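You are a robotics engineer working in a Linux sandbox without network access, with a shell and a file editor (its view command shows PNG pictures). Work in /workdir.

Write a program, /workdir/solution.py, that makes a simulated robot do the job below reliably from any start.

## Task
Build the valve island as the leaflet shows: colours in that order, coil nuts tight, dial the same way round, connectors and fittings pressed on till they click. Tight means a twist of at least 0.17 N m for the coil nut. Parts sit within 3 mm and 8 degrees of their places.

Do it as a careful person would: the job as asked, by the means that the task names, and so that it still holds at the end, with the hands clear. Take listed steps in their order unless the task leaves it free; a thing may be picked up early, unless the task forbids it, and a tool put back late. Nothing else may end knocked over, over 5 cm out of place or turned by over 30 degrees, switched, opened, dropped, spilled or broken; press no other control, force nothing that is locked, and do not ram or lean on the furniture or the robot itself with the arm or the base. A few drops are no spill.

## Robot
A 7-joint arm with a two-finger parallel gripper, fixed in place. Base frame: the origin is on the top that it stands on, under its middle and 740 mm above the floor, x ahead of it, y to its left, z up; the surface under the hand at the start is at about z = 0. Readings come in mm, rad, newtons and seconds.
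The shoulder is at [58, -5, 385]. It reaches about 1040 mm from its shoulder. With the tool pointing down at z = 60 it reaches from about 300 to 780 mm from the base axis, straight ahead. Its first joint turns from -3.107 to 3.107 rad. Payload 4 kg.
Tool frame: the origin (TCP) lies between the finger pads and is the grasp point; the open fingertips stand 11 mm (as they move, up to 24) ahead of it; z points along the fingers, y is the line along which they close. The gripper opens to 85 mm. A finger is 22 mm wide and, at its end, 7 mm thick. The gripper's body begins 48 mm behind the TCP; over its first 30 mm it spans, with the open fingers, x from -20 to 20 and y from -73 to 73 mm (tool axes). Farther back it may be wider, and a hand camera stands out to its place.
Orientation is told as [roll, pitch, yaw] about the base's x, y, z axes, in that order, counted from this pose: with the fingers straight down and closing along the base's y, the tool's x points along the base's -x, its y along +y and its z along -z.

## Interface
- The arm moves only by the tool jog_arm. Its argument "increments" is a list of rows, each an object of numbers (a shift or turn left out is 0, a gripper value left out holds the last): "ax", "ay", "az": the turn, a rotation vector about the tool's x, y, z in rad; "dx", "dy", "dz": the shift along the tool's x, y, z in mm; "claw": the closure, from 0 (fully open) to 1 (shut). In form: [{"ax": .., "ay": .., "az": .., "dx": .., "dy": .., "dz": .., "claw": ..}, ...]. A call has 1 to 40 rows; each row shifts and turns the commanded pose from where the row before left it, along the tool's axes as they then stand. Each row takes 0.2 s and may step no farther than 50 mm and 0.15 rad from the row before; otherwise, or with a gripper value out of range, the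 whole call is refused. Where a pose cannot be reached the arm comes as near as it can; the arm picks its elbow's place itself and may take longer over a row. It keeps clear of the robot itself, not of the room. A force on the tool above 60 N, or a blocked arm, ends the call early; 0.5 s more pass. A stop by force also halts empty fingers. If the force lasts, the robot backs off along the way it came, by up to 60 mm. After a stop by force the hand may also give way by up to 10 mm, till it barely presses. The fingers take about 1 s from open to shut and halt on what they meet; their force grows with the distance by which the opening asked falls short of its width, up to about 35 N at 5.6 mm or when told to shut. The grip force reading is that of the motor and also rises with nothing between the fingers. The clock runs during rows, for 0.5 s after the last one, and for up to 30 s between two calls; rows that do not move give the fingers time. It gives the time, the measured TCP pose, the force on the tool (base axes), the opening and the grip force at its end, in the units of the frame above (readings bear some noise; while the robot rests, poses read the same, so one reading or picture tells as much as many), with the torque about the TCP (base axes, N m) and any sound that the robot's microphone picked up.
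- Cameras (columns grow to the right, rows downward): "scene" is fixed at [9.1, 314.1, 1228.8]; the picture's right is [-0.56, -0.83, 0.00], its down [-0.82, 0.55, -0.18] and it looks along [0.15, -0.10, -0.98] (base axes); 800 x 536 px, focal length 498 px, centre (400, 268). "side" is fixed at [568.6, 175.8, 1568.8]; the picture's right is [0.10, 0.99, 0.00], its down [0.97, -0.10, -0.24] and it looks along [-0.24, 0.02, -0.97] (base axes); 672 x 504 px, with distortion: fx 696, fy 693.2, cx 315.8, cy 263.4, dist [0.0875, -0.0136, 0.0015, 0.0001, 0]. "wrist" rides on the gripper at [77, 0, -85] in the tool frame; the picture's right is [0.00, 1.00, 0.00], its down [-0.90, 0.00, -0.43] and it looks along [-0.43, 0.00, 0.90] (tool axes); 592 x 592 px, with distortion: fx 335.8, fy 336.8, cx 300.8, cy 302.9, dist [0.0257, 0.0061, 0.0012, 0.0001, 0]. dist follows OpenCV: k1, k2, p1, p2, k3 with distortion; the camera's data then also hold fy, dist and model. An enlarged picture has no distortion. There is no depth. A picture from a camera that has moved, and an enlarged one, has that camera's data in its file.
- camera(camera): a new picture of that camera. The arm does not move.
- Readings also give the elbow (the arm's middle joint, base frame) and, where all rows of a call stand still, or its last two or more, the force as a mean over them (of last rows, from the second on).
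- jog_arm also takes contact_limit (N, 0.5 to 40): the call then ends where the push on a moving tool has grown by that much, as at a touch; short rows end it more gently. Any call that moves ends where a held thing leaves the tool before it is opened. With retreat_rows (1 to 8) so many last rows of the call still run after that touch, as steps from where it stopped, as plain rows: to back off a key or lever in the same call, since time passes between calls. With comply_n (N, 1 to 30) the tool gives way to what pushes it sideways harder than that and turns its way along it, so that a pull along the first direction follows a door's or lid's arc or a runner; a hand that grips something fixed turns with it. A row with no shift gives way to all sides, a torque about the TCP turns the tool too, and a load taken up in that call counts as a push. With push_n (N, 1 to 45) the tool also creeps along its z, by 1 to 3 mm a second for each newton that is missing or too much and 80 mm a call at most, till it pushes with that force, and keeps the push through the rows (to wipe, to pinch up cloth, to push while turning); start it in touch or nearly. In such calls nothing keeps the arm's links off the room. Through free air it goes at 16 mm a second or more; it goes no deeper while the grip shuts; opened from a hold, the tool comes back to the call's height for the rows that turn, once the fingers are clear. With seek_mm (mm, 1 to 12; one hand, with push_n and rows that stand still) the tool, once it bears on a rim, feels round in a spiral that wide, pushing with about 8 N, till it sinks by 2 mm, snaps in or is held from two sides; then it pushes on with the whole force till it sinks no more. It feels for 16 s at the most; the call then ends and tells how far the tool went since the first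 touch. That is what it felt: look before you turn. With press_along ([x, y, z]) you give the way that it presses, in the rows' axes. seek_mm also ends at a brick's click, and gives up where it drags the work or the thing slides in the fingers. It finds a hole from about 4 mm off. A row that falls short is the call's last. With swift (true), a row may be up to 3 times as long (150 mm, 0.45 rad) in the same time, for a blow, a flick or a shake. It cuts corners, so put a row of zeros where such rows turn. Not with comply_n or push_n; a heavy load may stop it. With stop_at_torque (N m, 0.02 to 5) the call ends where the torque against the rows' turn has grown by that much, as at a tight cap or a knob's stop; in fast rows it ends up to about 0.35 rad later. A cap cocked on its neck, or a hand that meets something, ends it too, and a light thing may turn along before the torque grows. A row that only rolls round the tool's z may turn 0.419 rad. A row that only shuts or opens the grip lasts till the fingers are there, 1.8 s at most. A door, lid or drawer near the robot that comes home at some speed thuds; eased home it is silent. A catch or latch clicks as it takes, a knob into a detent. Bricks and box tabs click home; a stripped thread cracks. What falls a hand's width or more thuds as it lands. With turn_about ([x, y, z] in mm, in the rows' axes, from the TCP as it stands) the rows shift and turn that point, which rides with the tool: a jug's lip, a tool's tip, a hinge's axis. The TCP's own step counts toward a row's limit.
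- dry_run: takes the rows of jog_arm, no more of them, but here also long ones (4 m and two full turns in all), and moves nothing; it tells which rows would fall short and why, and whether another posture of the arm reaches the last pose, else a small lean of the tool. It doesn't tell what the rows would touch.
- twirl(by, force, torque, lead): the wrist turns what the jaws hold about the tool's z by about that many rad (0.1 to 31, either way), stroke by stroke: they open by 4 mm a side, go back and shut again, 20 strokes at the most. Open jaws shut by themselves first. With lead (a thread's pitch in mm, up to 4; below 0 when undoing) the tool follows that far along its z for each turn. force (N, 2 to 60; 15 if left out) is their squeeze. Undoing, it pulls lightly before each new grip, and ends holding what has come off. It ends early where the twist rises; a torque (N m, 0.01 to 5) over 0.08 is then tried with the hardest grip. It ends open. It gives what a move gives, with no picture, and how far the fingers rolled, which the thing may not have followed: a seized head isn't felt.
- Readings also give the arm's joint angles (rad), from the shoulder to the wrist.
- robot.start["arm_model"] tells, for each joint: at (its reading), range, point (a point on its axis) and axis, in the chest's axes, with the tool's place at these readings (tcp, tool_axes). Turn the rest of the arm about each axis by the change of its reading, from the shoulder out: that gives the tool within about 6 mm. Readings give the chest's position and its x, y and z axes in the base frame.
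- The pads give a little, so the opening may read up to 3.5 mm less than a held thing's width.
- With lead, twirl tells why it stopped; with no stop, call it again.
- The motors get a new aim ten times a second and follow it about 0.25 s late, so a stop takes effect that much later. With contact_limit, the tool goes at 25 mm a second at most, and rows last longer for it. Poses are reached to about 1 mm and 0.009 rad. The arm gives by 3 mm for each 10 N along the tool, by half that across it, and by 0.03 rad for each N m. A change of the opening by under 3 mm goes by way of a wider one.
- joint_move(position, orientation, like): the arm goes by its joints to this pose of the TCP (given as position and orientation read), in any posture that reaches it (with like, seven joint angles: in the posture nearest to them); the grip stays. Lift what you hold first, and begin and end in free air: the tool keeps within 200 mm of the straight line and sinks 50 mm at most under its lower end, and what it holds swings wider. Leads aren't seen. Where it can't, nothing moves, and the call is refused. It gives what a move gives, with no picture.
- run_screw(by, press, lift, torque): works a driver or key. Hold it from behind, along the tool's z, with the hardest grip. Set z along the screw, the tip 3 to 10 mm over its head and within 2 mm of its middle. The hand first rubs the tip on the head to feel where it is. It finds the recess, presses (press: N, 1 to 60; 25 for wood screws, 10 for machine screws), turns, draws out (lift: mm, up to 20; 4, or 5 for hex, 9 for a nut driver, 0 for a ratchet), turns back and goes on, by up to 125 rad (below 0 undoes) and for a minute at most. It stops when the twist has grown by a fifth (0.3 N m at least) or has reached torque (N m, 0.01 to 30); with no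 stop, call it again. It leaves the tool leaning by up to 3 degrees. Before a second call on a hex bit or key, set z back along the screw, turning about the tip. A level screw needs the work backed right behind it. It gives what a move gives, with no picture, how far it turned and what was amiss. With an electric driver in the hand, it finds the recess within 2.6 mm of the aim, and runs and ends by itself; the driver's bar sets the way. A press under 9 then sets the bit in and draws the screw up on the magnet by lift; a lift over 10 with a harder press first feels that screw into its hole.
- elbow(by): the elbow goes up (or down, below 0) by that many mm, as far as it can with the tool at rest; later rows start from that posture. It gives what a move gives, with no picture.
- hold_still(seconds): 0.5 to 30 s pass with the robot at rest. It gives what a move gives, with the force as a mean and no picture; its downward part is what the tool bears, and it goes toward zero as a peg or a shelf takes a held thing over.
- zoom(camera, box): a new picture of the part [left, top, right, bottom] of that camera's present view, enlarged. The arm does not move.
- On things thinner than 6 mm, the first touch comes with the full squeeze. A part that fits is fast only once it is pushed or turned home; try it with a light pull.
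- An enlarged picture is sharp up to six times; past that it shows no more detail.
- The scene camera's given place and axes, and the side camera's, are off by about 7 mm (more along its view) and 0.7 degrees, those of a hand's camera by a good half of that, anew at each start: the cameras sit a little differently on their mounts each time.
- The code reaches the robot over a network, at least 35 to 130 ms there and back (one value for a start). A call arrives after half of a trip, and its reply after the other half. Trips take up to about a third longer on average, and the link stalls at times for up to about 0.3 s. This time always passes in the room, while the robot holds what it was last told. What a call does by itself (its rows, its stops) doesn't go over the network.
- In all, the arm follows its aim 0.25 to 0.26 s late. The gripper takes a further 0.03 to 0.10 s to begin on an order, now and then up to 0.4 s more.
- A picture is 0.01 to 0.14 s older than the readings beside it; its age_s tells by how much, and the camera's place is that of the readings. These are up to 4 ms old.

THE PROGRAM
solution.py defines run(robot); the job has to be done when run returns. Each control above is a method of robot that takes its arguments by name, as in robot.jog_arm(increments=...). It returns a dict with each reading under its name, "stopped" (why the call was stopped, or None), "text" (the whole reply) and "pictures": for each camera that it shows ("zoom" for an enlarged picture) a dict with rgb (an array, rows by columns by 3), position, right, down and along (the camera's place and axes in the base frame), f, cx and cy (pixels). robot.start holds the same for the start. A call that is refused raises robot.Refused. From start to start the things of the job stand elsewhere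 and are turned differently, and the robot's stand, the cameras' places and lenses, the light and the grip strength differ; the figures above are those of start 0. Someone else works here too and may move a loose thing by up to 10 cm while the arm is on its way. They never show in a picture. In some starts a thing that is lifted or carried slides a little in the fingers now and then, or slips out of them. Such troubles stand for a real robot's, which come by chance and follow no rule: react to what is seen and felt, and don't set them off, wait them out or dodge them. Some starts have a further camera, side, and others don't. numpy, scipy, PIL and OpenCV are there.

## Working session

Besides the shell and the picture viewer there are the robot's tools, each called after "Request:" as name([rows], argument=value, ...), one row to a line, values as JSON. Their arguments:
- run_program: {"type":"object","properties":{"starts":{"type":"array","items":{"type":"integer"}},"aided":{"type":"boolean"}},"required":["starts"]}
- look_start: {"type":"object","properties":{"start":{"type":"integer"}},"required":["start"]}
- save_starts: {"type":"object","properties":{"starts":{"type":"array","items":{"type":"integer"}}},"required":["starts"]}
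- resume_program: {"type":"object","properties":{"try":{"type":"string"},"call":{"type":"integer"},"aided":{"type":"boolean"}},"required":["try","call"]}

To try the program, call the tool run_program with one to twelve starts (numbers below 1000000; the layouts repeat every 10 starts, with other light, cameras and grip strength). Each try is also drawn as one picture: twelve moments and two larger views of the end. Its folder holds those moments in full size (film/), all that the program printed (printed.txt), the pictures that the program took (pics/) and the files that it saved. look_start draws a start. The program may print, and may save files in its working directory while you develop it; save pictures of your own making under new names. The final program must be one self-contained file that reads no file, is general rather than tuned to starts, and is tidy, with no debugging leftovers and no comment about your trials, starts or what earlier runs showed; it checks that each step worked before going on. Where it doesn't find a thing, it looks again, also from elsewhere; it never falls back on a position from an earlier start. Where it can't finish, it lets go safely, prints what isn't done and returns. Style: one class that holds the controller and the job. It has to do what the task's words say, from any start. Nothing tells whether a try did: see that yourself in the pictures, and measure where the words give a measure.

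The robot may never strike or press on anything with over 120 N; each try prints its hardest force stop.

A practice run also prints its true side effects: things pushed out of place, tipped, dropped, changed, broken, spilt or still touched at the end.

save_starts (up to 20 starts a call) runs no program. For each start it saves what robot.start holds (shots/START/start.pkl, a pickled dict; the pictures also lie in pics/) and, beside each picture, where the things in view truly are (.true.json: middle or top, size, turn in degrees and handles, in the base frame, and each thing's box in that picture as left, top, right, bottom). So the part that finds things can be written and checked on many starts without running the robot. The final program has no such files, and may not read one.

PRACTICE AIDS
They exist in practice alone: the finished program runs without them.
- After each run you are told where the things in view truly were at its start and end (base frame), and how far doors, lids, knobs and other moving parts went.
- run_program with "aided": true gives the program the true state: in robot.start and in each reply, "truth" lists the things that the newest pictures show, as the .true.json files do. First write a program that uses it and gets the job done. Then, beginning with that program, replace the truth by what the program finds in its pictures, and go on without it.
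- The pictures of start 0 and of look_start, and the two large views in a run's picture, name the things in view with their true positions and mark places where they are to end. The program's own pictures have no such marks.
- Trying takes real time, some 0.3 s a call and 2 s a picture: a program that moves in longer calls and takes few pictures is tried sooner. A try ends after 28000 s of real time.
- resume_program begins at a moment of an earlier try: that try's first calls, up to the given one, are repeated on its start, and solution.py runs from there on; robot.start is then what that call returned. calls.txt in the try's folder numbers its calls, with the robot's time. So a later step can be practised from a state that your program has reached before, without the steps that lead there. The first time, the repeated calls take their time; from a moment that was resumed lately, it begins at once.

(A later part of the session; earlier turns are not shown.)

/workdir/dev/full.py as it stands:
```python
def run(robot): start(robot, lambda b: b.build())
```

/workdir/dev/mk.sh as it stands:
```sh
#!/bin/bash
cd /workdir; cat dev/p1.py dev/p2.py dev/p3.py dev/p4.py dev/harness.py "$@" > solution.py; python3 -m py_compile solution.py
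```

```bash
cd /workdir && cat dev/p3.py
```

```text
# ---------------------------------------------------------------- the controller and the job

HOVER = 60.0                            # how far from a part the hand stops for a look
APPROACH = 18.0                         # how far over a stud, plug or nipple a part is brought
PICK_PLAY, LEAVE_PLAY = 13.0, 8.0       # how much wider than the part the fingers open
GOOD_MATCH = 0.5                        # the share of a part's edges that a picture has to show
TWISTS = 0.28, 0.22, 0.19               # N m for a coil nut; the lesser ones serve if the fingers slip round it first
HARDEST_PRESS = 21.0                    # N
UNSEEN = box((-200, 900), (-900, 900), (0, 280))
# Side, distance and turn of the hand from which the manifold's ports are sighted.
SIGHTINGS = [((-0.4, 0.2, 1), 230, 2.4), ((0.1, -0.6, 1), 200, 1.6), ((0, -0.2, 1), 290, 0.8), ((0.5, 0, 1), 200, 0),
             ((0, 0, 1), 190, 0), ((0.2, 0.3, 1), 290, -0.8), ((0.1, 0.6, 1), 200, -1.6), ((-0.1, 0, 1), 250, -2.2)]
# Each round of a search: the turn of its survey, the side from which things are inspected, and how unlike they may look.
SEARCHES = [(None, (0, 0, 1), 3), (0.25, (0.3, 0.2, 1), 4.5), (-0.25, (-0.1, -0.35, 1), 7), (0.1, (0, 0, 1), 13)]
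PAGE_SIDE = (-0.45, 0, 0.9)             # whence the leaflet is looked at
# Places within easy reach where a part might be set down.
HANDY_SPOTS = np.array([SHOULDER * (1, 1, 0) + radius * np.array([np.cos(bearing), np.sin(bearing), 0])
                        for radius in (400, 440, 360, 480, 520) for bearing in np.arange(-13, 13) * 0.1])


class ValveIslandBuilder:
    """Every step raises RuntimeError, with the reason, if it did not work."""

    def __init__(self, robot):
        self.robot, self.reading = robot, robot.start
        self.lens = robot.start["pictures"]["wrist"]
        self.mount = inv(self.pose) @ frame(*[self.lens[key] for key in ("right", "down", "along", "position")])
        self.arm = arm_of(robot.start)
        self.aim = self.pose            # the pose that the arm was last told to take
        self.island = None
        self.unseen, self.leaflet, self.walls = [UNSEEN], [], []
        self.mounted = []               # the solids of the manifold and of the parts on it
        self.steps = []                 # the name and the seat of each part that is still to be mounted
        self.things = []                # what lies loose
        self.on_table = np.zeros(len(HANDY_SPOTS), bool)
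        self.load = None                # the held part, its width and its pose in the tool frame
        self.fall = None                # the stretch of the way on which a part has left the fingers
        self.fallen = set()             # the names of parts that may not stand upright

    # ------------------------------------------------------------ moving

    @property
    def pose(self):
        pose = shift(*self.reading["position"])
        pose[:3, :3] = Rotation.from_euler("xyz", self.reading["orientation"]).as_matrix()
        return pose @ DOWN

    @property
    def gap(self):
        return self.reading["finger_gap"]

    @property
    def fixtures(self):
        return STAND + self.leaflet + self.walls + self.mounted

    @property
    def finished(self):
        """The solids that the island will have gained in the end."""
        return [moved(solid, seat) for name, seat in self.steps for solid in PARTS[name[0]].solids]

    def obstacles(self, without=None):
        return self.fixtures + self.unseen + [solid for thing in self.things if thing is not without for solid in thing.solids]

    def check_load(self):
        """Notes where a part has left the fingers, so that it is looked for there."""
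        if self.load is None:
            return
        if self.gap < 6 or "left the" in (self.reading["stopped"] or ""):
            self.lose(self.load.name, self.load.last_at)
        self.load.last_at = self.pose[:3, 3]

    def lose(self, name, last_at):
        self.load, self.fall = None, (last_at, self.pose[:3, 3])
        self.fallen.add(name)
        self.open_to(max(self.gap, PARTS[name[0]].width) + LEAVE_PLAY)
        raise RuntimeError("it slipped out of the fingers")

    def glide(self, goal, step=20, **options):
        """Goes straight to a tool pose near by. False if the arm stopped on the way."""
        poses = straight(self.aim, goal, step)
        steps = [inv(a) @ b for a, b in zip([self.aim] + poses, poses)]
        rows = [dict(zip(("dx", "dy", "dz", "ax", "ay", "az"), map(float, [*step[:3, 3], *rotvec(step)]))) for step in steps]
        for first in range(0, len(rows), 40):
            self.reading = self.robot.jog_arm(increments=rows[first:first + 40], **options)
            self.aim = self.pose if self.reading["stopped"] else poses[min(first + 40, len(poses)) - 1]
            self.check_load()
            if self.reading["stopped"]:
                return False
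        return True

    def rest(self):
        self.reading = self.robot.hold_still(seconds=0.5)
        self.check_load()

    def open_to(self, gap):
        if abs(gap - self.gap) > 1.5:
            self.reading = self.robot.jog_arm(increments=[{"claw": float(np.clip(1 - gap / FULLY_OPEN, 0, 1))}])

    def room_at(self, pose, solids, gap=None):
        """How far the hand and its load would be from the table and from solids."""
        points = hand_points(round(gap or self.gap), False)
        if self.load is not None:
            points = np.vstack([points, carry(self.load.held, self.load.part.points)])
        points = carry(pose, points)
        return min(clearance(points, solids), points[:, 2].min())

    def raised(self, joints, height):
        """A posture like the given one with the tool lifted to a height, as a list of one or none."""
        pose = tool_at(self.arm, joints)[0]
        outward = pose[:2, 3] - HAND_LENGTH * pose[:2, 2] - SHOULDER[:2]
        for out in (0, 12, 30, -30, 60, 100) if pose[2, 3] < height - 15 else ():
            lifted = posture_for(self.arm, shift(*outward / norm(outward) * out, height - pose[2, 3]) @ pose, joints)
            if lifted is not None:
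                return [lifted]
        return []

    def ways_to(self, goal, gap=None):
        """The postures of each free way to a tool pose, the lowest way first."""
        solids, first, last = self.obstacles(), np.array(self.reading["joint angles"]), posture_for(self.arm, goal)
        ends = [(pose, self.room_at(pose, solids, gap) - 3) for pose in (self.pose, goal)]
        mast_margin = 18 if clear_of_mast(first, self.pose, 20) else -LINK_RADIUS

        def free(start, end, margin):
            for joints in np.linspace(start, end, int(np.abs(end - start).max() / 0.06) + 3)[1:]:
                pose = tool_at(self.arm, joints)[0]
                needed = min(margin, *[room + 0.15 * apart(pose, at)[0] for at, room in ends])
                if not clear_of_mast(joints, pose, mast_margin) or self.room_at(pose, solids, gap) < needed:
                    return False
            return True

        heights = (0, 90, 130, 170, 210, 260, 320, 380) if last is not None else ()
        for margin, detour, height in product((24, 9), (False, True), heights):
            stops = [first, *self.raised(first, height), *self.raised(last, height), last]
            if detour:
                bearing = np.clip((first[0] + last[0]) / 2, -1.2, 0.7)
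                middle = self.raised(upright_posture(over_table(bearing, 360, 60)), max(height, 90))
                stops = [first, *self.raised(first, height), *middle, *self.raised(last, height), last]
            if all(free(start, end, margin) for start, end in zip(stops, stops[1:])):
                yield [joints for start, end in zip(stops, stops[1:])
                       for joints in np.linspace(start, end, int(np.abs(end - start)[:4].max() / 1.1) + 2)[1:]]

    def can_reach(self, goal, gap=None):
        return any(self.ways_to(goal, gap))

    def travel(self, goal):
        """Goes to a tool pose through free air, with the elbow up."""
        for refusals in range(6):
            way = next(islice(self.ways_to(goal), 2 * refusals, None), None)
            if way is None:
                break
            try:
                for joints in way:
                    self.swing_to(goal if joints is way[-1] else tool_at(self.arm, joints)[0], joints)
                return
            except self.robot.Refused:
                continue
        raise RuntimeError("there is no free way for the arm")

    def swing_to(self, pose, joints):
        angles = Rotation.from_matrix((pose @ DOWN)[:3, :3]).as_euler("xyz")
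        self.reading = self.robot.joint_move(position=pose[:3, 3].tolist(), orientation=angles.tolist(), like=joints.tolist())
        stopped = self.reading["stopped"] or np.greater(apart(self.pose, pose), (6, 0.05)).any()
        self.aim = self.pose if stopped else pose
        self.check_load()
        if stopped:
            raise RuntimeError("the arm was stopped on its way")

    # ------------------------------------------------------------ seeing

    def picture(self):
        return view_of(self.robot.camera(camera="wrist")["pictures"]["wrist"], self.pose, self.mount, self.screens())

    def close_up(self, point, radius):
        """An enlarged view of what lies within a radius of a point."""
        local = carry(inv(self.pose @ self.mount), point)
        middle = cv2.projectPoints(local, np.zeros(3), np.zeros(3), lens_of(self.lens),
                                   np.array(self.lens.get("dist", np.zeros(5)), float))[0].ravel()
        size = np.array(self.lens["rgb"].shape[1::-1])
        half = np.clip(radius * self.lens["f"] * norm(local) / local[2] ** 2, size.min() / 12, size.min() / 2)
        middle = np.clip(middle, half, size - half)
        reply = self.robot.zoom(camera="wrist", box=[int(edge) for edge in np.r_[middle - half, middle + half]])
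        return view_of(reply["pictures"]["zoom"], self.pose, self.mount, self.screens())

    def view_on(self, part, pose):
        """A close view of a part, once the arm is at rest."""
        self.rest()
        return self.close_up(carry(pose, part.middle), part.radius + 9)

    def screens(self):
        """All that may hide a loose thing from the camera."""
        return [moved(solid, self.pose) for solid in fingers(self.gap) + HAND_BODY[:1]] + self.fixtures

    def look_at(self, target, span, side=(0, 0, 1), twist=0.0):
        """Brings the camera to a distance from a target, as nearly on the given side of it as the room allows."""
        solids, options = self.obstacles(), []
        side = np.divide(side, norm(side))
        facing = shift(*target) @ turn(z=np.arctan2(side[1], side[0])) @ turn(y=np.arccos(side[2]))
        slants = [(0, 0)] + [(slant, bearing) for slant in (0.15, 0.3, 0.5, 0.7) for bearing in np.arange(8) * pi / 4]
        for (slant, bearing), roll, aside, farther in product(slants, np.arange(16) * pi / 8, (0, 0.3), (1, 1.4)):
            eye = facing @ turn(slant * np.cos(bearing), slant * np.sin(bearing)) @ shift(z=span * farther)
            pose = eye @ turn(z=roll) @ DOWN @ turn(x=-aside) @ inv(self.mount)
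            joints = upright_posture(pose) if pose[2, 2] < -0.6 else None
            if joints is not None and joints[1] > 0.15 and 0.5 < joints[3] < 2.45 and abs(joints[6]) < 2.7:
                options.append((slant + 0.15 * aside + 0.6 * (farther - 1) + 0.05 * abs(joints[6] - twist), pose, eye[:3, 3]))
        blinds = [solid for solid in self.fixtures if distance(solid, target) > 0]
        for _, pose, eye in sorted(options, key=lambda option: option[0])[:400]:
            if not hidden(blinds, np.array([target]), eye).any() and self.room_at(pose, solids, FULLY_OPEN) > 20 and self.can_reach(pose):
                self.travel(pose)
                self.open_to(FULLY_OPEN)
                return self.rest()
        raise RuntimeError("there is no place to look from")

    def find_walls(self, view):
        """Takes all that is more than a finger's thickness beyond the table's edges for wall."""
        free = open_table(view, self.walls)
        edges = table_edges(view, beside_table(view, free)[0], free) if free.any() else ()
        walls = [box((far + 7, far + 400), (-1500, 1500), (-20, 1500), turn(z=bearing)) for bearing, far in edges]
        self.walls += walls
        self.things = [thing for thing in self.things if clearance(thing.spot[None], walls) > 7]

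    def scan(self, view, known=None):
        """Brings the list of loose things up to date. A known thing is set apart from any that touches it."""
        free = open_table(view, self.walls)
        if free.mean() < 0.02:
            return
        colour, differs = beside_table(view, free)
        bare = cv2.erode((free & ~differs).astype(np.uint8), np.ones((7, 7), np.uint8), borderValue=0)
        self.on_table |= sample(bare, project(view, HANDY_SPOTS[None]))[0] > 0
        self.things = [thing for thing in self.things if not sample(bare, project(view, thing.spot[None, None]))[0, 0]]
        for thing in self.things:
            thing.blur *= 1.03
        if known is not None:
            corners = project(view, np.vstack([solid.corners for solid in known.solids])).round().astype(np.int32)
            differs = cv2.polylines(differs.astype(np.uint8), [cv2.convexHull(corners)], True, 0, 2) > 0
        for new in find_things(view, colour, differs, free):
            rivals = [old for old in self.things if norm(old.spot - new.spot) < 22 or distance(new.solids[0], old.spot) < 0]
            if all(new.blur < old.blur for old in rivals):
                self.forget(*rivals)
                self.things.append(new)

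    def thing_near(self, name, spot, within):
        """Of the things near a spot, the one that is most like the named part, or None."""
        near = [thing for thing in self.things if norm(thing.spot - spot) < within]
        return min(near, key=lambda thing: thing.unlike[name], default=None)

    def forget(self, *things):
        self.things = [known for known in self.things if not any(known is thing for thing in things)]

    # ------------------------------------------------------------ planning a hold

    def room_along(self, start, end, gap, solids):
        """The room round the hand on a straight way, or None if the arm cannot go it."""
        poses = [start] + straight(start, end, 12)
        if any(upright_posture(pose) is None for pose in poses):
            return None
        points, room = hand_points(round(min(gap, FULLY_OPEN))), 8
        for pose in poses:
            room = clearance(carry(pose, points), solids, room)
            if room < 1.5:
                return None
        if clearance(carry(end, points), self.walls, 12) < 12:
            return None
        postures = [posture_for(self.arm, pose) for pose in (start, end, poses[len(poses) // 2])]
        return None if any(joints is None for joints in postures) else room

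    def best_way_round(self, pose, ways, hold, width, solids, rise=None):
        """Cost and tool pose of the best way to take a part at a pose with a hold, or to lower it there; or None."""
        options = []
        for way in ways:
            tool = shift(*pose[:3, 3]) @ turn(z=way) @ shift(*-pose[:3, 3]) @ pose @ hold
            joints = upright_posture(tool)
            if joints is not None and carry(tool, hand_points(round(width), False))[:, 2].min() > 1.5:
                strain = 0.02 * abs(joints[6]) + 0.3 * max(abs(joints[6]) - 2.5, 0) + 10 * max(joints[3] - 2.49, 0)
                options.append((strain + 0.5 * max(0.7 - joints[3], 0), tool))
        best = None
        for strain, tool in sorted(options, key=lambda option: option[0]):
            if best is not None and strain > best[0]:
                break
            above = tool @ shift(z=-HOVER) if rise is None else shift(z=rise) @ tool
            room = self.room_along(tool, above, width + (PICK_PLAY if rise is None else LEAVE_PLAY), solids)
            if room is not None and (best is None or strain + 0.04 * (8 - room) < best[0]):
                best = strain + 0.04 * (8 - room), tool
        return best

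    def seating(self, part, seat, hold, solids):
        """Cost and tool pose of the best way to bring a part into its seat with a hold, or None."""
        if tilt_of(hold @ DOWN) > part.lean:
            return None
        return self.best_way_round(seat, part.alike, hold, part.width, solids, max(part.entry + APPROACH, 50))

    def plan_hold(self, name, pose, solids, later=()):
        """The tool's poses to pick a part up from a pose and to put it straight into its next seat, or None."""
        part, seat, best = PARTS[name[0]], next(seat for own, seat in self.steps if own == name), (np.inf, None)
        holds = [(abs(lean) + 0.1 * rank + 0.03 * abs(wrap(way - pi)), hold_of(part, tip, way, lean))
                 for (rank, tip), way, lean in product(enumerate(part.tips), part.grips, np.arange(-8, 9) * 0.04)]
        for cost, hold in sorted(holds, key=lambda option: option[0]):
            if cost > best[0] or tilt_of(pose) > 0.2:
                break
            put = self.seating(part, seat, hold, solids)
            take = put and self.best_way_round(pose, part.alike, hold, part.width, [*solids, *later])
            if take and cost + put[0] + take[0] < best[0]:
                best = cost + put[0] + take[0], (take[1], put[1])
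        return best[1]

    def takes(self, part, pose, tilt, solids):
        """Hold, width and rest of each way to take a part from a pose and set it down tilted less than so; upright first."""
        for rest in sorted((rest for rest in part.rests if tilt_of(rest) < tilt), key=tilt_of):
            for hold, width, end in holds_for_moving(part, pose, rest):
                if self.best_way_round(pose, (0,), hold, width, solids):
                    yield hold, width, end

    def settings(self, part, source, rest, hold, width, solids):
        """The tool's poses to set a part down on free spots within easy reach; near and roomy spots first."""
        around = solids + self.finished
        rooms = [clearance(spot[None] + [[0, 0, 15], [0, 0, 90]], around, 110) for spot in HANDY_SPOTS]
        spots = [(norm(spot - source) - 6 * room, tuple(spot)) for spot, room, seen in zip(HANDY_SPOTS, rooms, self.on_table)
                 if seen and room > part.radius + 28 and norm(spot - source) > 40]
        rest = shift(z=max(0, 2 - carry(rest @ hold, hand_points(round(width), False))[:, 2].min())) @ rest
        for _, spot in sorted(spots)[:24:2]:
            puts = [self.best_way_round(shift(*spot) @ rest, ways, hold, width, solids, 50) for ways in np.reshape(ANY_WAY, (4, -1))]
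            yield from (put for _, put in sorted(filter(None, puts), key=lambda option: option[0]))

    def leads_on(self, name, pose, solids):
        """Whether a part could be mounted from a pose, or else be turned more upright."""
        if tilt_of(pose) < 0.2:
            return self.plan_hold(name, pose, solids, self.finished) is not None
        return any(self.takes(PARTS[name[0]], pose, tilt_of(pose) - 0.4, solids))

    def plan_move(self, thing):
        """A way to pick a thing up and set it down more upright, or else handier: tool pose, width and rest; or None."""
        part, solids = PARTS[thing.name[0]], self.obstacles(thing)
        for hold, width, rest in islice(self.takes(part, thing.pose, tilt_of(thing.pose) + 0.6, solids), 60):
            if (next(self.settings(part, thing.spot, rest, hold, width, solids), None) is not None
                    and self.can_reach(thing.pose @ hold @ shift(z=-HOVER), width + PICK_PLAY)):
                return thing.pose @ hold, width, rest
        return None

    def plan_setting(self):
        """The tool's pose to set the held part down: as meant and with a way on from there if that can be, else as it is."""
        load, solids = self.load, self.obstacles()
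        for rest, choosy in ((load.rest, True), (load.rest, False), (resting(load.part, self.pose @ load.held), False)):
            for put in islice(self.settings(load.part, load.source, rest, inv(load.held), load.width, solids), 20):
                if (not choosy or self.leads_on(load.name, put @ load.held, solids)) and self.can_reach(shift(z=40) @ put):
                    return put
        raise RuntimeError("there is no room to set it down")
```

```bash
cd /workdir && cat dev/p4.py; cat dev/harness.py
```

```text
    # ------------------------------------------------------------ taking stock

    def find_island(self):
        for bearing, radius in ((0.3, 380), (-0.3, 380), (0, 420), (0.7, 400), (-0.7, 400), (1.2, 400), (-1.2, 400)):
            self.travel(over_table(bearing, radius))
            self.open_to(FULLY_OPEN)
            self.rest()
            self.island = find_manifold(self.picture())
            if self.island is not None:
                self.mounted = [moved(solid, self.island) for solid in MANIFOLD]
                return
        raise RuntimeError("the manifold is not to be seen")

    def sight_leaflet(self, foot):
        """The leaflet's frame, each time that it is seen from one of several places in front of its foot."""
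        for along, twist in ((0, 2.6), (-110, 2.0), (110, -2.4), (0, 0)):
            self.look_at(carry(foot, (-20, along, 30)), 430, foot[:3, :3] @ PAGE_SIDE, twist)
            view = self.picture()
            view.screens = [solid for solid in view.screens if not any(solid is own for own in self.leaflet)]
            leaflet = find_leaflet(view, self.island)
            if leaflet is not None:
                self.unseen, self.leaflet = [], [moved(solid, leaflet) for solid in LEAFLET_ROOM]
                yield leaflet

    def read_leaflet(self, foot):
        """The colours that the leaflet shows on the stations, and the fittings on the nipples."""
        for leaflet in self.sight_leaflet(foot):
            page = leaflet @ PAGE
            colours = read_colours(self.close_up(carry(page, DRAWN_BODIES.mean(0)), 62), page)
            self.look_at(carry(page, DRAWN_NIPPLES.mean(0) + (0, 0, 10)), 390, leaflet[:3, :3] @ PAGE_SIDE, self.reading["joint angles"][6])
            fittings = read_fittings(self.close_up(carry(page, DRAWN_NIPPLES.mean(0)), 55), page)
            log('leaflet', six(leaflet), colours, fittings)
            if colours and fittings:
                return colours, fittings
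        raise RuntimeError("the leaflet cannot be read")

    def calibrate(self):
        """Sights the manifold's ports from all round, to fix its place and the camera's on the hand. False if they disagree."""
        ports, sightings = carry(self.island, PORTS), []
        for side, span, twist in SIGHTINGS:
            self.look_at(ports.mean(0), span, self.island[:3, :3] @ side, twist)
            view = self.close_up(ports.mean(0), 95)
            for dot in black_dots(view, shift(z=DECK)):
                off = norm((ports - sight(view, dot, shift(z=DECK)))[:, :2], axis=1)
                if off.min() < 14:
                    sightings.append((view.tool, PORTS[off.argmin()], (dot - view.centre) / view.focal))

        def misses(change):
            mount, island = self.mount @ nudge(change[:6]), self.island @ flat(*change[6:])
            seen = [(carry(inv(tool @ mount) @ island, port), ray) for tool, port, ray in sightings]
            return np.concatenate([point[:2] - ray * point[2] for point, ray in seen] + [change[:6] * np.repeat((0.03, 15), 3)])

        fit = least_squares(misses, np.zeros(9), loss="soft_l1", f_scale=0.25, x_scale="jac")
        fit = least_squares(misses, fit.x, loss="cauchy", f_scale=0.4, x_scale="jac")
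        log('calibrated', len(sightings), fit.x[:3], fit.x[3:6] * 1000, six(self.island @ flat(*fit.x[6:])), np.median(np.abs(fit.fun)))
        if len({tuple(port) for _, port, _ in sightings}) < len(PORTS) or np.median(np.abs(fit.fun)) > 0.3:
            return False
        self.mount, self.island = self.mount @ nudge(fit.x[:6]), self.island @ flat(*fit.x[6:])
        self.mounted = [moved(solid, self.island) for solid in MANIFOLD]
        return True

    def survey(self, offset=0.0):
        """Looks over the whole table, first toward the robot and then farther out."""
        inner = [over_table(bearing + offset, 380) for bearing in (1.3, 0.8, 0.25, -0.3, -0.85, -1.4)]
        outer = [over_table(bearing + offset, 470) @ turn(y=0.45) for bearing in (-1.3, -0.7, 0.1, 0.7, 1.3)]
        for pose in inner + outer:
            if self.room_at(pose, self.fixtures, FULLY_OPEN) > 20 and self.can_reach(pose):
                self.travel(pose)
                self.open_to(FULLY_OPEN)
                self.rest()
                view = self.picture()
                self.find_walls(view)
                self.scan(view)

    def take_stock(self):
        """Finds the manifold, the leaflet and the loose parts, and lists the job's steps."""
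        self.glide(shift(z=max(0, 350 - self.pose[2, 3])) @ self.aim, 40)
        self.find_island()
        foot = next(self.sight_leaflet(self.island @ shift(210, -150)), None)
        if foot is None:
            raise RuntimeError("the leaflet is not to be seen")
        if not (self.calibrate() or self.calibrate()):
            raise RuntimeError("the manifold's ports are not where they should be")
        colours, fittings = self.read_leaflet(foot)
        self.survey()
        log('walls', [wall.frame[:2, 3] for wall in self.walls])
        steps = [(("body", colour), shift(0, y, DECK)) for colour, y in zip(colours, STATIONS)]
        steps += [((kind, None), shift(x, y, DECK + z)) for kind, x, z in STACK for y in STATIONS]
        steps += [((kind, None), shift(*nipple) @ turn(z=yaw)) for wanted in ("silencer", "cap", "gauge")
                  for (kind, yaw), nipple in zip(fittings, NIPPLES) if kind == wanted]
        self.steps = [(name, self.island @ seat) for name, seat in steps]

    # ------------------------------------------------------------ fetching a part

    def pose_of(self, name, thing):
        """The pose of a thing if it has the named part's shape, or None. One that may have fallen is also seen from aside."""
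        part, extent = PARTS[name[0]], thing.solids[0].half[:2].max()
        views, reach = [self.close_up(thing.spot, max(part.radius, extent) + 14)], np.clip(extent - 7, 8, 36)
        pose, share = locate(part, thing.spot, views, part.rests if name in self.fallen else part.rests[:1], reach)
        log('located', name, six(pose), round(share, 2), round(thing.unlike[name], 1)); note(self, views[0], part, pose, 'a', share, thing)
        if share < GOOD_MATCH or name in self.fallen:
            spot, across = carry(pose, part.middle), pose[:3, 2 if abs(pose[2, 2]) < 0.7 else 1] * (1, 1, 0)
            sides = [carry(turn(z=way), across) + (0, 0, 1.1) for way in (0, pi, 0.6, pi - 0.6)]
            side = max(sides, key=lambda side: clearance(spot + np.outer((70, 120, 170), side), self.fixtures, 100))
            self.look_at(spot, 200, side, self.reading["joint angles"][6])
            views.append(self.close_up(thing.spot, max(part.radius, extent) + 14))
            pose, share = locate(part, thing.spot, views, part.rests, reach)
            if part is PARTS["nut"]:
                pose = ribs_on_top(pose, views)
            log('lying', six(pose), round(tilt_of(pose), 2), round(share, 2)); note(self, views[1], part, pose, 'e', share, thing)
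        return pose if share > GOOD_MATCH else None

    def inspect(self, name, spot, side=(0, 0, 1), doubt=6):
        """The thing near a spot, with its pose, if a close look proves it to be the named part."""
        self.look_at(spot, 230, side)
        view = self.picture()
        self.scan(view)
        seen = self.thing_near(name, spot, 30)
        pose = self.pose_of(name, seen) if seen is not None and seen.unlike[name] < doubt else None
        if pose is None:
            return None
        proven = thing_at(name, pose)
        self.forget(seen)
        self.scan(view, proven)
        alone = self.thing_near(name, proven.spot, 12)
        log('alone', alone and (alone.name, round(alone.unlike[name], 1)))
        if min(seen.unlike[name], (alone or seen).unlike[name]) > 3.5:
            return None
        self.forget(alone)
        self.things.append(proven)
        return proven

    def look_round_fall(self):
        """Looks along the stretch on which a part has left the fingers."""
        (start, end), self.fall = self.fall, None
        for x, y, _ in np.linspace(end, start, 3 + int(norm(end - start) / 200))[1:-1]:
            self.look_at(np.array([x, y, 130]), 220)
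            self.scan(self.picture())

    def find(self, name):
        """A loose part of that name. Each round of the search is less choosy and looks from other places."""
        if self.fall is not None:
            self.look_round_fall()
        for offset, side, doubt in SEARCHES:
            if offset is not None:
                self.survey(offset)
            tried = []
            while guesses := [thing for thing in self.things if 2 * thing.unlike[name] - thing.unlike[thing.name] < doubt
                              and all(norm(thing.spot - spot) > 12 for spot in tried)]:
                tried.append(min(guesses, key=lambda thing: max(thing.unlike[name], 1.5) + norm(thing.spot - self.pose[:3, 3]) / 1000).spot)
                thing = self.inspect(name, tried[-1], side, doubt + 3)
                if thing is not None:
                    return thing
        raise RuntimeError("it is not to be found")

    def confirm(self, part, pose, within, turned):
        """The pose of a loose part, if it is still about where it was seen."""
        view = self.view_on(part, pose)
        seen, share = refit(part, pose, [view], (5, 5, 0, 0, 0, turned))
        log('confirm', six(inv(pose) @ seen), round(share, 2)); note(self, view, part, seen, 'b', share)
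        if share < 0.4 or norm(carry(seen, part.middle) - carry(pose, part.middle)) > within:
            raise RuntimeError("it is no longer where it was seen")
        return seen

    def pick(self, thing, take, width, rest):
        part, hold = PARTS[thing.name[0]], inv(thing.pose) @ take
        self.open_to(width + PICK_PLAY)
        self.travel(take @ shift(z=-HOVER))
        pose = self.confirm(part, thing.pose, 6, 0.1)
        take = pose @ hold
        try:
            if not self.glide(take, 5, contact_limit=5):
                raise RuntimeError("the fingers met something on the way down")
            pose = self.confirm(part, pose, 3, 0.003)
            self.open_to(0)
            if abs(self.gap - width) > 4.5:
                self.open_to(width + PICK_PLAY)
                raise RuntimeError("the fingers did not close on it")
            self.forget(thing)
            self.load = Rec(name=thing.name, part=part, width=width, held=inv(self.pose) @ pose, rest=rest,
                            source=thing.spot, last_at=self.pose[:3, 3])
        finally:
            self.glide(take @ shift(z=-HOVER), 12)

    def check_hold(self):
        """Looks at the held part and notes how it lies in the fingers now."""
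        part, view = self.load.part, self.view_on(self.load.part, self.pose @ self.load.held)
        pose, pivot = self.pose @ self.load.held, self.pose @ shift(*carry(self.load.held, self.load.part.middle))
        best, most = fit_edges(part, pose, [view], pivot, (1, 0.5, 0.05, 0.01, 0.02, 0.01))
        slides = [pivot @ shift(x, 0, z) @ turn(y=tilt) @ inv(pivot) @ pose
                  for x, z, tilt in product((0, -4, 4), (0, 5, 10), (0, -0.25, 0.25))]
        slid, share = best_fits([fit_edges(part, start, [view], pivot, (5, 0.5, 5, 0.01, 0.2, 0.01)) for start in slides], 1)[0]
        log('in hand', six(inv(pose) @ best), round(most, 2), 'wide', six(inv(pose) @ slid), round(share, 2), 'gap', self.gap)
        if share > most + (0.06 if most < 0.75 else 0.12):
            best, most = slid, share
        note(self, view, part, best, 'c', most)
        self.load.held = inv(self.pose) @ best
        return most > 0.4

    def let_go(self, width):
        self.load = None
        self.open_to(width + LEAVE_PLAY)
        self.glide(shift(z=50) @ self.aim, 15)

    def set_aside(self):
        """Sets the held part down on a free spot of the table."""
        load = self.load
        for _ in range(3):
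            before, put = load.held, self.plan_setting()
            self.travel(shift(z=40) @ put)
            if not self.check_hold():
                self.fallen.add(load.name)
            if np.less(apart(before, load.held), (3, 0.06)).all():
                break
        self.glide(shift(z=-6) @ put, 2, contact_limit=3)
        self.things.append(thing_at(load.name, self.pose @ load.held))
        self.let_go(load.width)

    def move_aside(self, thing):
        plan = self.plan_move(thing)
        if plan is None:
            raise RuntimeError("the hand cannot get at it")
        log('move', six(plan[0] @ DOWN), 'lean', round(tilt_of(plan[0] @ DOWN), 2), 'width', plan[1], 'to tilt', round(tilt_of(plan[2]), 2))
        if tilt_of(thing.pose) > 0.2:
            self.fallen.add(thing.name)
        self.pick(thing, *plan)
        self.set_aside()

    def fetch(self, name):
        """Picks a part up so that it can go into its seat, after moving it if it lies awkwardly."""
        part = PARTS[name[0]]
        for _ in range(7):
            thing = self.find(name)
            plan = self.plan_hold(name, thing.pose, self.obstacles(thing))
            if plan is not None and self.can_reach(plan[0] @ shift(z=-HOVER), part.width + PICK_PLAY):
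                take, put = plan
                log('take', six(take @ DOWN), 'hold', six(inv(thing.pose) @ take @ DOWN))
                self.pick(thing, take, part.width, part.rests[0])
                self.load.put, self.load.planned = put, inv(take) @ thing.pose
                return
            self.move_aside(thing)
        raise RuntimeError("the hand cannot get hold of it")

    def make_room(self):
        """Moves away the parts that the hand could no longer pick up once the island has grown beside them."""
        finished = self.finished
        for seen in [thing for thing in self.things if clearance(thing.spot[None] + [0, 0, 50], finished, 100) < 100]:
            try:
                thing = self.inspect(seen.name, seen.spot)
                if thing is not None and not self.leads_on(thing.name, thing.pose, self.obstacles(thing)):
                    self.move_aside(thing)
            except RuntimeError as trouble:
                print(f"{title(seen.name)}: {trouble}")
                self.free_hand()

    # ------------------------------------------------------------ mounting a part

    def line_up(self, seat):
        """Brings the held part over its seat. Gives the tool's pose for the part seated."""
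        load, part = self.load, self.load.part
        for looks in range(4):
            if np.greater(apart(load.planned, load.held), (3, 0.06)).any():
                put = self.seating(part, seat, inv(load.held), self.obstacles())
                if put is None:
                    break
                load.put, load.planned = put[1], load.held
            goal = load.put if part is PARTS["nut"] else load.put @ load.planned @ inv(load.held)
            goal = shift(*(seat - goal @ load.held)[:3, 3]) @ goal
            above = shift(z=part.entry + APPROACH) @ goal
            if np.greater(apart(self.aim, above), (4, 0.06)).any():
                self.travel(above)
            elif looks:
                return goal
            if not self.check_hold():
                break
        raise RuntimeError("it lies badly in the fingers")

    def height_over(self, goal):
        return self.pose[2, 3] - goal[2, 3]

    def slide_on(self, goal):
        """Lowers a part over the stud and the pin. True if it went all the way."""
        self.glide(shift(z=-2) @ goal, 3, contact_limit=9)
        return self.height_over(goal) < 1.5

    def stroke(self, centred, reach, gap, twist):
        """Takes a new grip on a nut and turns it on. True if the twist rose to the given one."""
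        self.open_to(PARTS["nut"].width + LEAVE_PLAY)
        self.glide(centred @ turn(z=-reach), 2)
        self.open_to(gap)
        if self.gap < PARTS["nut"].width - 2.5:
            self.lose(("nut", None), self.pose[:3, 3])
        self.glide(centred @ turn(z=reach), stop_at_torque=twist)
        return "torque grew" in (self.reading["stopped"] or "")

    def screw_on(self, goal):
        """Starts a nut on its thread, runs it down with a light grip and tightens it. False if it missed the thread."""
        self.glide(shift(z=4) @ goal, 1, contact_limit=4)
        if self.height_over(goal) > 8.8:
            return False
        nut, stud = self.load.part, shift(*(goal @ self.load.held)[:3, 3])
        for _ in range(3):
            self.glide(stud @ flat(0, 0, -0.3, -0.2) @ inv(stud) @ self.aim)
        self.load, centred = None, stud @ hold_of(nut, nut.tips[0], yaw_of(goal @ DOWN), 0)
        for strokes in range(28):
            if self.stroke(centred, 1.2, nut.width - 4, 0.08) and any(self.stroke(centred, 0.6, 0, twist) for twist in TWISTS):
                log('strokes', strokes)
                return True
        self.let_go(nut.width)
        raise RuntimeError("it does not come tight")

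    def clicked(self):
        return "snap" in self.reading["text"] or "click" in self.reading["text"]

    def press_on(self, goal):
        """Presses a connector or a fitting on, feeling for the socket if it lands on the rim. True if it clicked."""
        self.glide(shift(z=-1) @ goal, 2, contact_limit=4)
        if self.height_over(goal) > 11.5:
            return False
        if self.height_over(goal) > 6.8:
            self.reading = self.robot.jog_arm(increments=[{}] * 3, push_n=14, seek_mm=4, press_along=(-self.pose[2, :3]).tolist())
            self.aim = self.pose
            self.check_load()
            if not self.clicked():
                self.glide(shift(*(self.pose - goal)[:3, 3]) @ goal)
        for _ in range(14):
            if self.clicked():
                log('click', self.height_over(goal), self.reading['force'])
                self.glide(self.pose, 2)
                return True
            if self.reading["force"][2] > HARDEST_PRESS:
                break
            self.glide(shift(z=-1.2) @ self.aim)
        return False

    def seated(self, name, seat):
        """Whether a close look, or a second one from above, shows a part in its seat."""
        part = PARTS[name[0]]
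        for again in (False, True):
            if again:
                self.look_at(carry(seat, part.middle) + (0, 0, part.radius), 170, self.island[:3, :3] @ (-0.6, 0, 1))
            view = self.view_on(part, seat)
            pose, share = fit_edges(part, seat, [view], seat, (0.1, 0.1, 5, 0, 0, 0.1 * (len(part.alike) == 1)))
            log('seated', six(inv(seat) @ pose), round(share, 2)); note(self, view, part, pose, 'd', share)
            if share > 0.4 and np.less(apart(pose, seat), (2.5, 0.1)).all():
                return True
        return False

    def install(self, name, seat):
        """Brings the held part into its seat, makes it fast and lets go of it."""
        part = PARTS[name[0]]
        fasten = {"body": self.slide_on, "coil": self.slide_on, "nut": self.screw_on}.get(name[0], self.press_on)
        for aside in ((0, 0), (0, 0), (1, 0), (-1, 0), (0, 1), (0, -1)):
            goal = shift(*aside) @ self.line_up(seat)
            self.glide(shift(z=part.entry + 3) @ goal, 5, contact_limit=6)
            log('over', six(inv(goal) @ self.pose))
            done = fasten(goal)
            log('fastened', done, round(self.height_over(goal), 1), self.reading['force'])
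            if done:
                break
            self.glide(shift(z=part.entry + APPROACH) @ goal, 4)
        else:
            raise RuntimeError("it does not go into its seat")
        self.let_go(part.width)
        if not self.seated(name, seat):
            raise RuntimeError("it is not seen in its seat")
        self.mounted += [moved(solid, seat) for solid in part.solids]

    def mount_part(self, name, seat):
        """Fetches and installs a part, and begins anew if that goes wrong."""
        for tries_left in reversed(range(10)):
            try:
                self.fetch(name)
                return self.install(name, seat)
            except RuntimeError as trouble:
                print(f"{title(name)}: {trouble}")
                if not tries_left:
                    raise
            self.free_hand()

    def free_hand(self):
        """Sets down what the hand holds, unless it leaves the fingers before."""
        try:
            if self.load is not None:
                self.set_aside()
        except RuntimeError:
            if self.load is not None:
                raise

    def build(self):
        try:
            self.take_stock()
            self.make_room()
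            while self.steps:
                log('=====', self.steps[0][0], self.reading['time'], round(time.time() - T0))
                self.mount_part(*self.steps[0])
                self.steps.pop(0)
            print("The valve island is built.")
        except (RuntimeError, self.robot.Refused) as trouble:
            print(f"Stopped: {trouble}. Not mounted: {', '.join(title(name) for name, _ in self.steps) or 'all parts'}.")
        try:
            self.free_hand()
            self.travel(over_table(-0.6, 400))
        except (RuntimeError, self.robot.Refused) as trouble:
            print(f"The hand stays where it is: {trouble}.")


# ======== development harness
import builtins, pickle, time, traceback
np.set_printoptions(precision=2, suppress=True, linewidth=220)
_log = open('log.txt', 'w')
def log(*a):
    builtins.print(*a, file=_log); _log.flush()
_view_of = view_of
_last = {}
def view_of(picture, tool, mount, screens=()):
    view = _view_of(picture, tool, mount, screens); view.raw = dict(picture, tool=tool, mount=mount); return view
def keep(view, name, **more):
    pickle.dump(dict(view.raw, **more), open(name + '.pkl', 'wb'))
def show(b, tag=''):
    l = b.reading
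    log(tag, 't', l['time'], l['position'], l['orientation'], 'F', l['force'], 'T', l['ft_torque'], 'gap', l['finger_gap'], l['grasp_force'], 'q', l['joint angles'], l['stopped'] or '')
class Spy:
    def __init__(s, robot): s._r = robot; s.n = 0; s.verbose = False; s.truth = None
    def __getattr__(s, k):
        f = getattr(s._r, k)
        if k in ('start', 'Refused') or not callable(f): return f
        def call(**a):
            s.n += 1
            try: l = f(**a)
            except s._r.Refused as e:
                log('   REFUSED', s.n, k, {x: y for x, y in a.items() if x != 'increments'}, e); raise
            if k in ('camera', 'zoom'): s.truth = l.get('truth')
            if 'position' in l:
                extra = [x for x in l['text'].split('\n') if x.split(':')[0] not in ('time', 'position', 'orientation', 'force', 'ft_torque', 'finger_gap', 'grasp_force', 'joint angles', 'elbow', 'chest position', 'chest axes', 'mean force', "joints allow a turn about the tool's z of") and not x.startswith('stopped') and x.strip()]
                opts = {x: (np.round(y, 2).tolist() if not isinstance(y, bool) else y) for x, y in a.items() if x not in ('increments', 'position', 'orientation', 'like')}
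                dq = '' if 'like' not in a else f"dq {np.abs(np.array(a['like']) - l['joint angles']).max():.2f}"
                if s.verbose or l['stopped']:
                    log(f'   {s.n} {k} {len(a.get("increments", []))}', opts or '', 't', l['time'], l['position'], l['orientation'], 'F', l['force'], 'T', l['ft_torque'], 'gap', l['finger_gap'], l['grasp_force'], 'q', np.round(l['joint angles'], 2).tolist(), dq, (l['stopped'] or '')[:70], ' | '.join(extra))
            return l
        return call
def start(robot, job, verbose=True):
    spy = Spy(robot); spy.verbose = verbose
    b = ValveIslandBuilder(spy); t = time.time()
    try: job(b)
    except Exception: log(traceback.format_exc())
    log('real seconds', round(time.time() - t), 'cpu', round(time.process_time()))
def overlay(view, part, pose, name, screens=(), text=''):
    im = np.ascontiguousarray((255 * (np.clip(np.exp(view.tone) - 6, 0, 255) / 255) ** 0.6).astype(np.uint8)[..., ::-1])
    for u in project(view, shown_edges(part, pose, view)[0]):
        cv2.circle(im, (int(round(u[0])), int(round(u[1]))), 1, (0, 255, 0), -1)
    cv2.putText(im, text, (5, 580), 0, 0.8, (0, 255, 255), 2)
    cv2.imwrite(name + '.jpg', im)
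def six(T): return np.r_[T[:3, 3], np.degrees(rotvec(T))]
T0 = time.time(); _n = [0]
def note(b, view, part, pose, tag, share, thing=None):
    name = f"{b.robot.n:04}{tag}"
    pickle.dump(dict(pose=pose, tool=view.tool, mount=b.mount, gap=b.gap, kind=[k for k in PARTS if PARTS[k] is part][0], share=share, island=b.island,
                     screens=view.screens, thing=thing, truth=getattr(b.robot, 'truth', None)), open(name + '.pk', 'wb'))
    if share < 0.5: overlay(view, part, pose, name, (), f'{name} {share:.2f}')
def print(*a): builtins.print(*a); log('PRINT', *a)
```

```bash
cd /workdir && dev/mk.sh dev/full.py && for i in 1 2 3 4; do cp dev/p$i.py dev/p${i}_024.py; done
```

```text
(no output)
```

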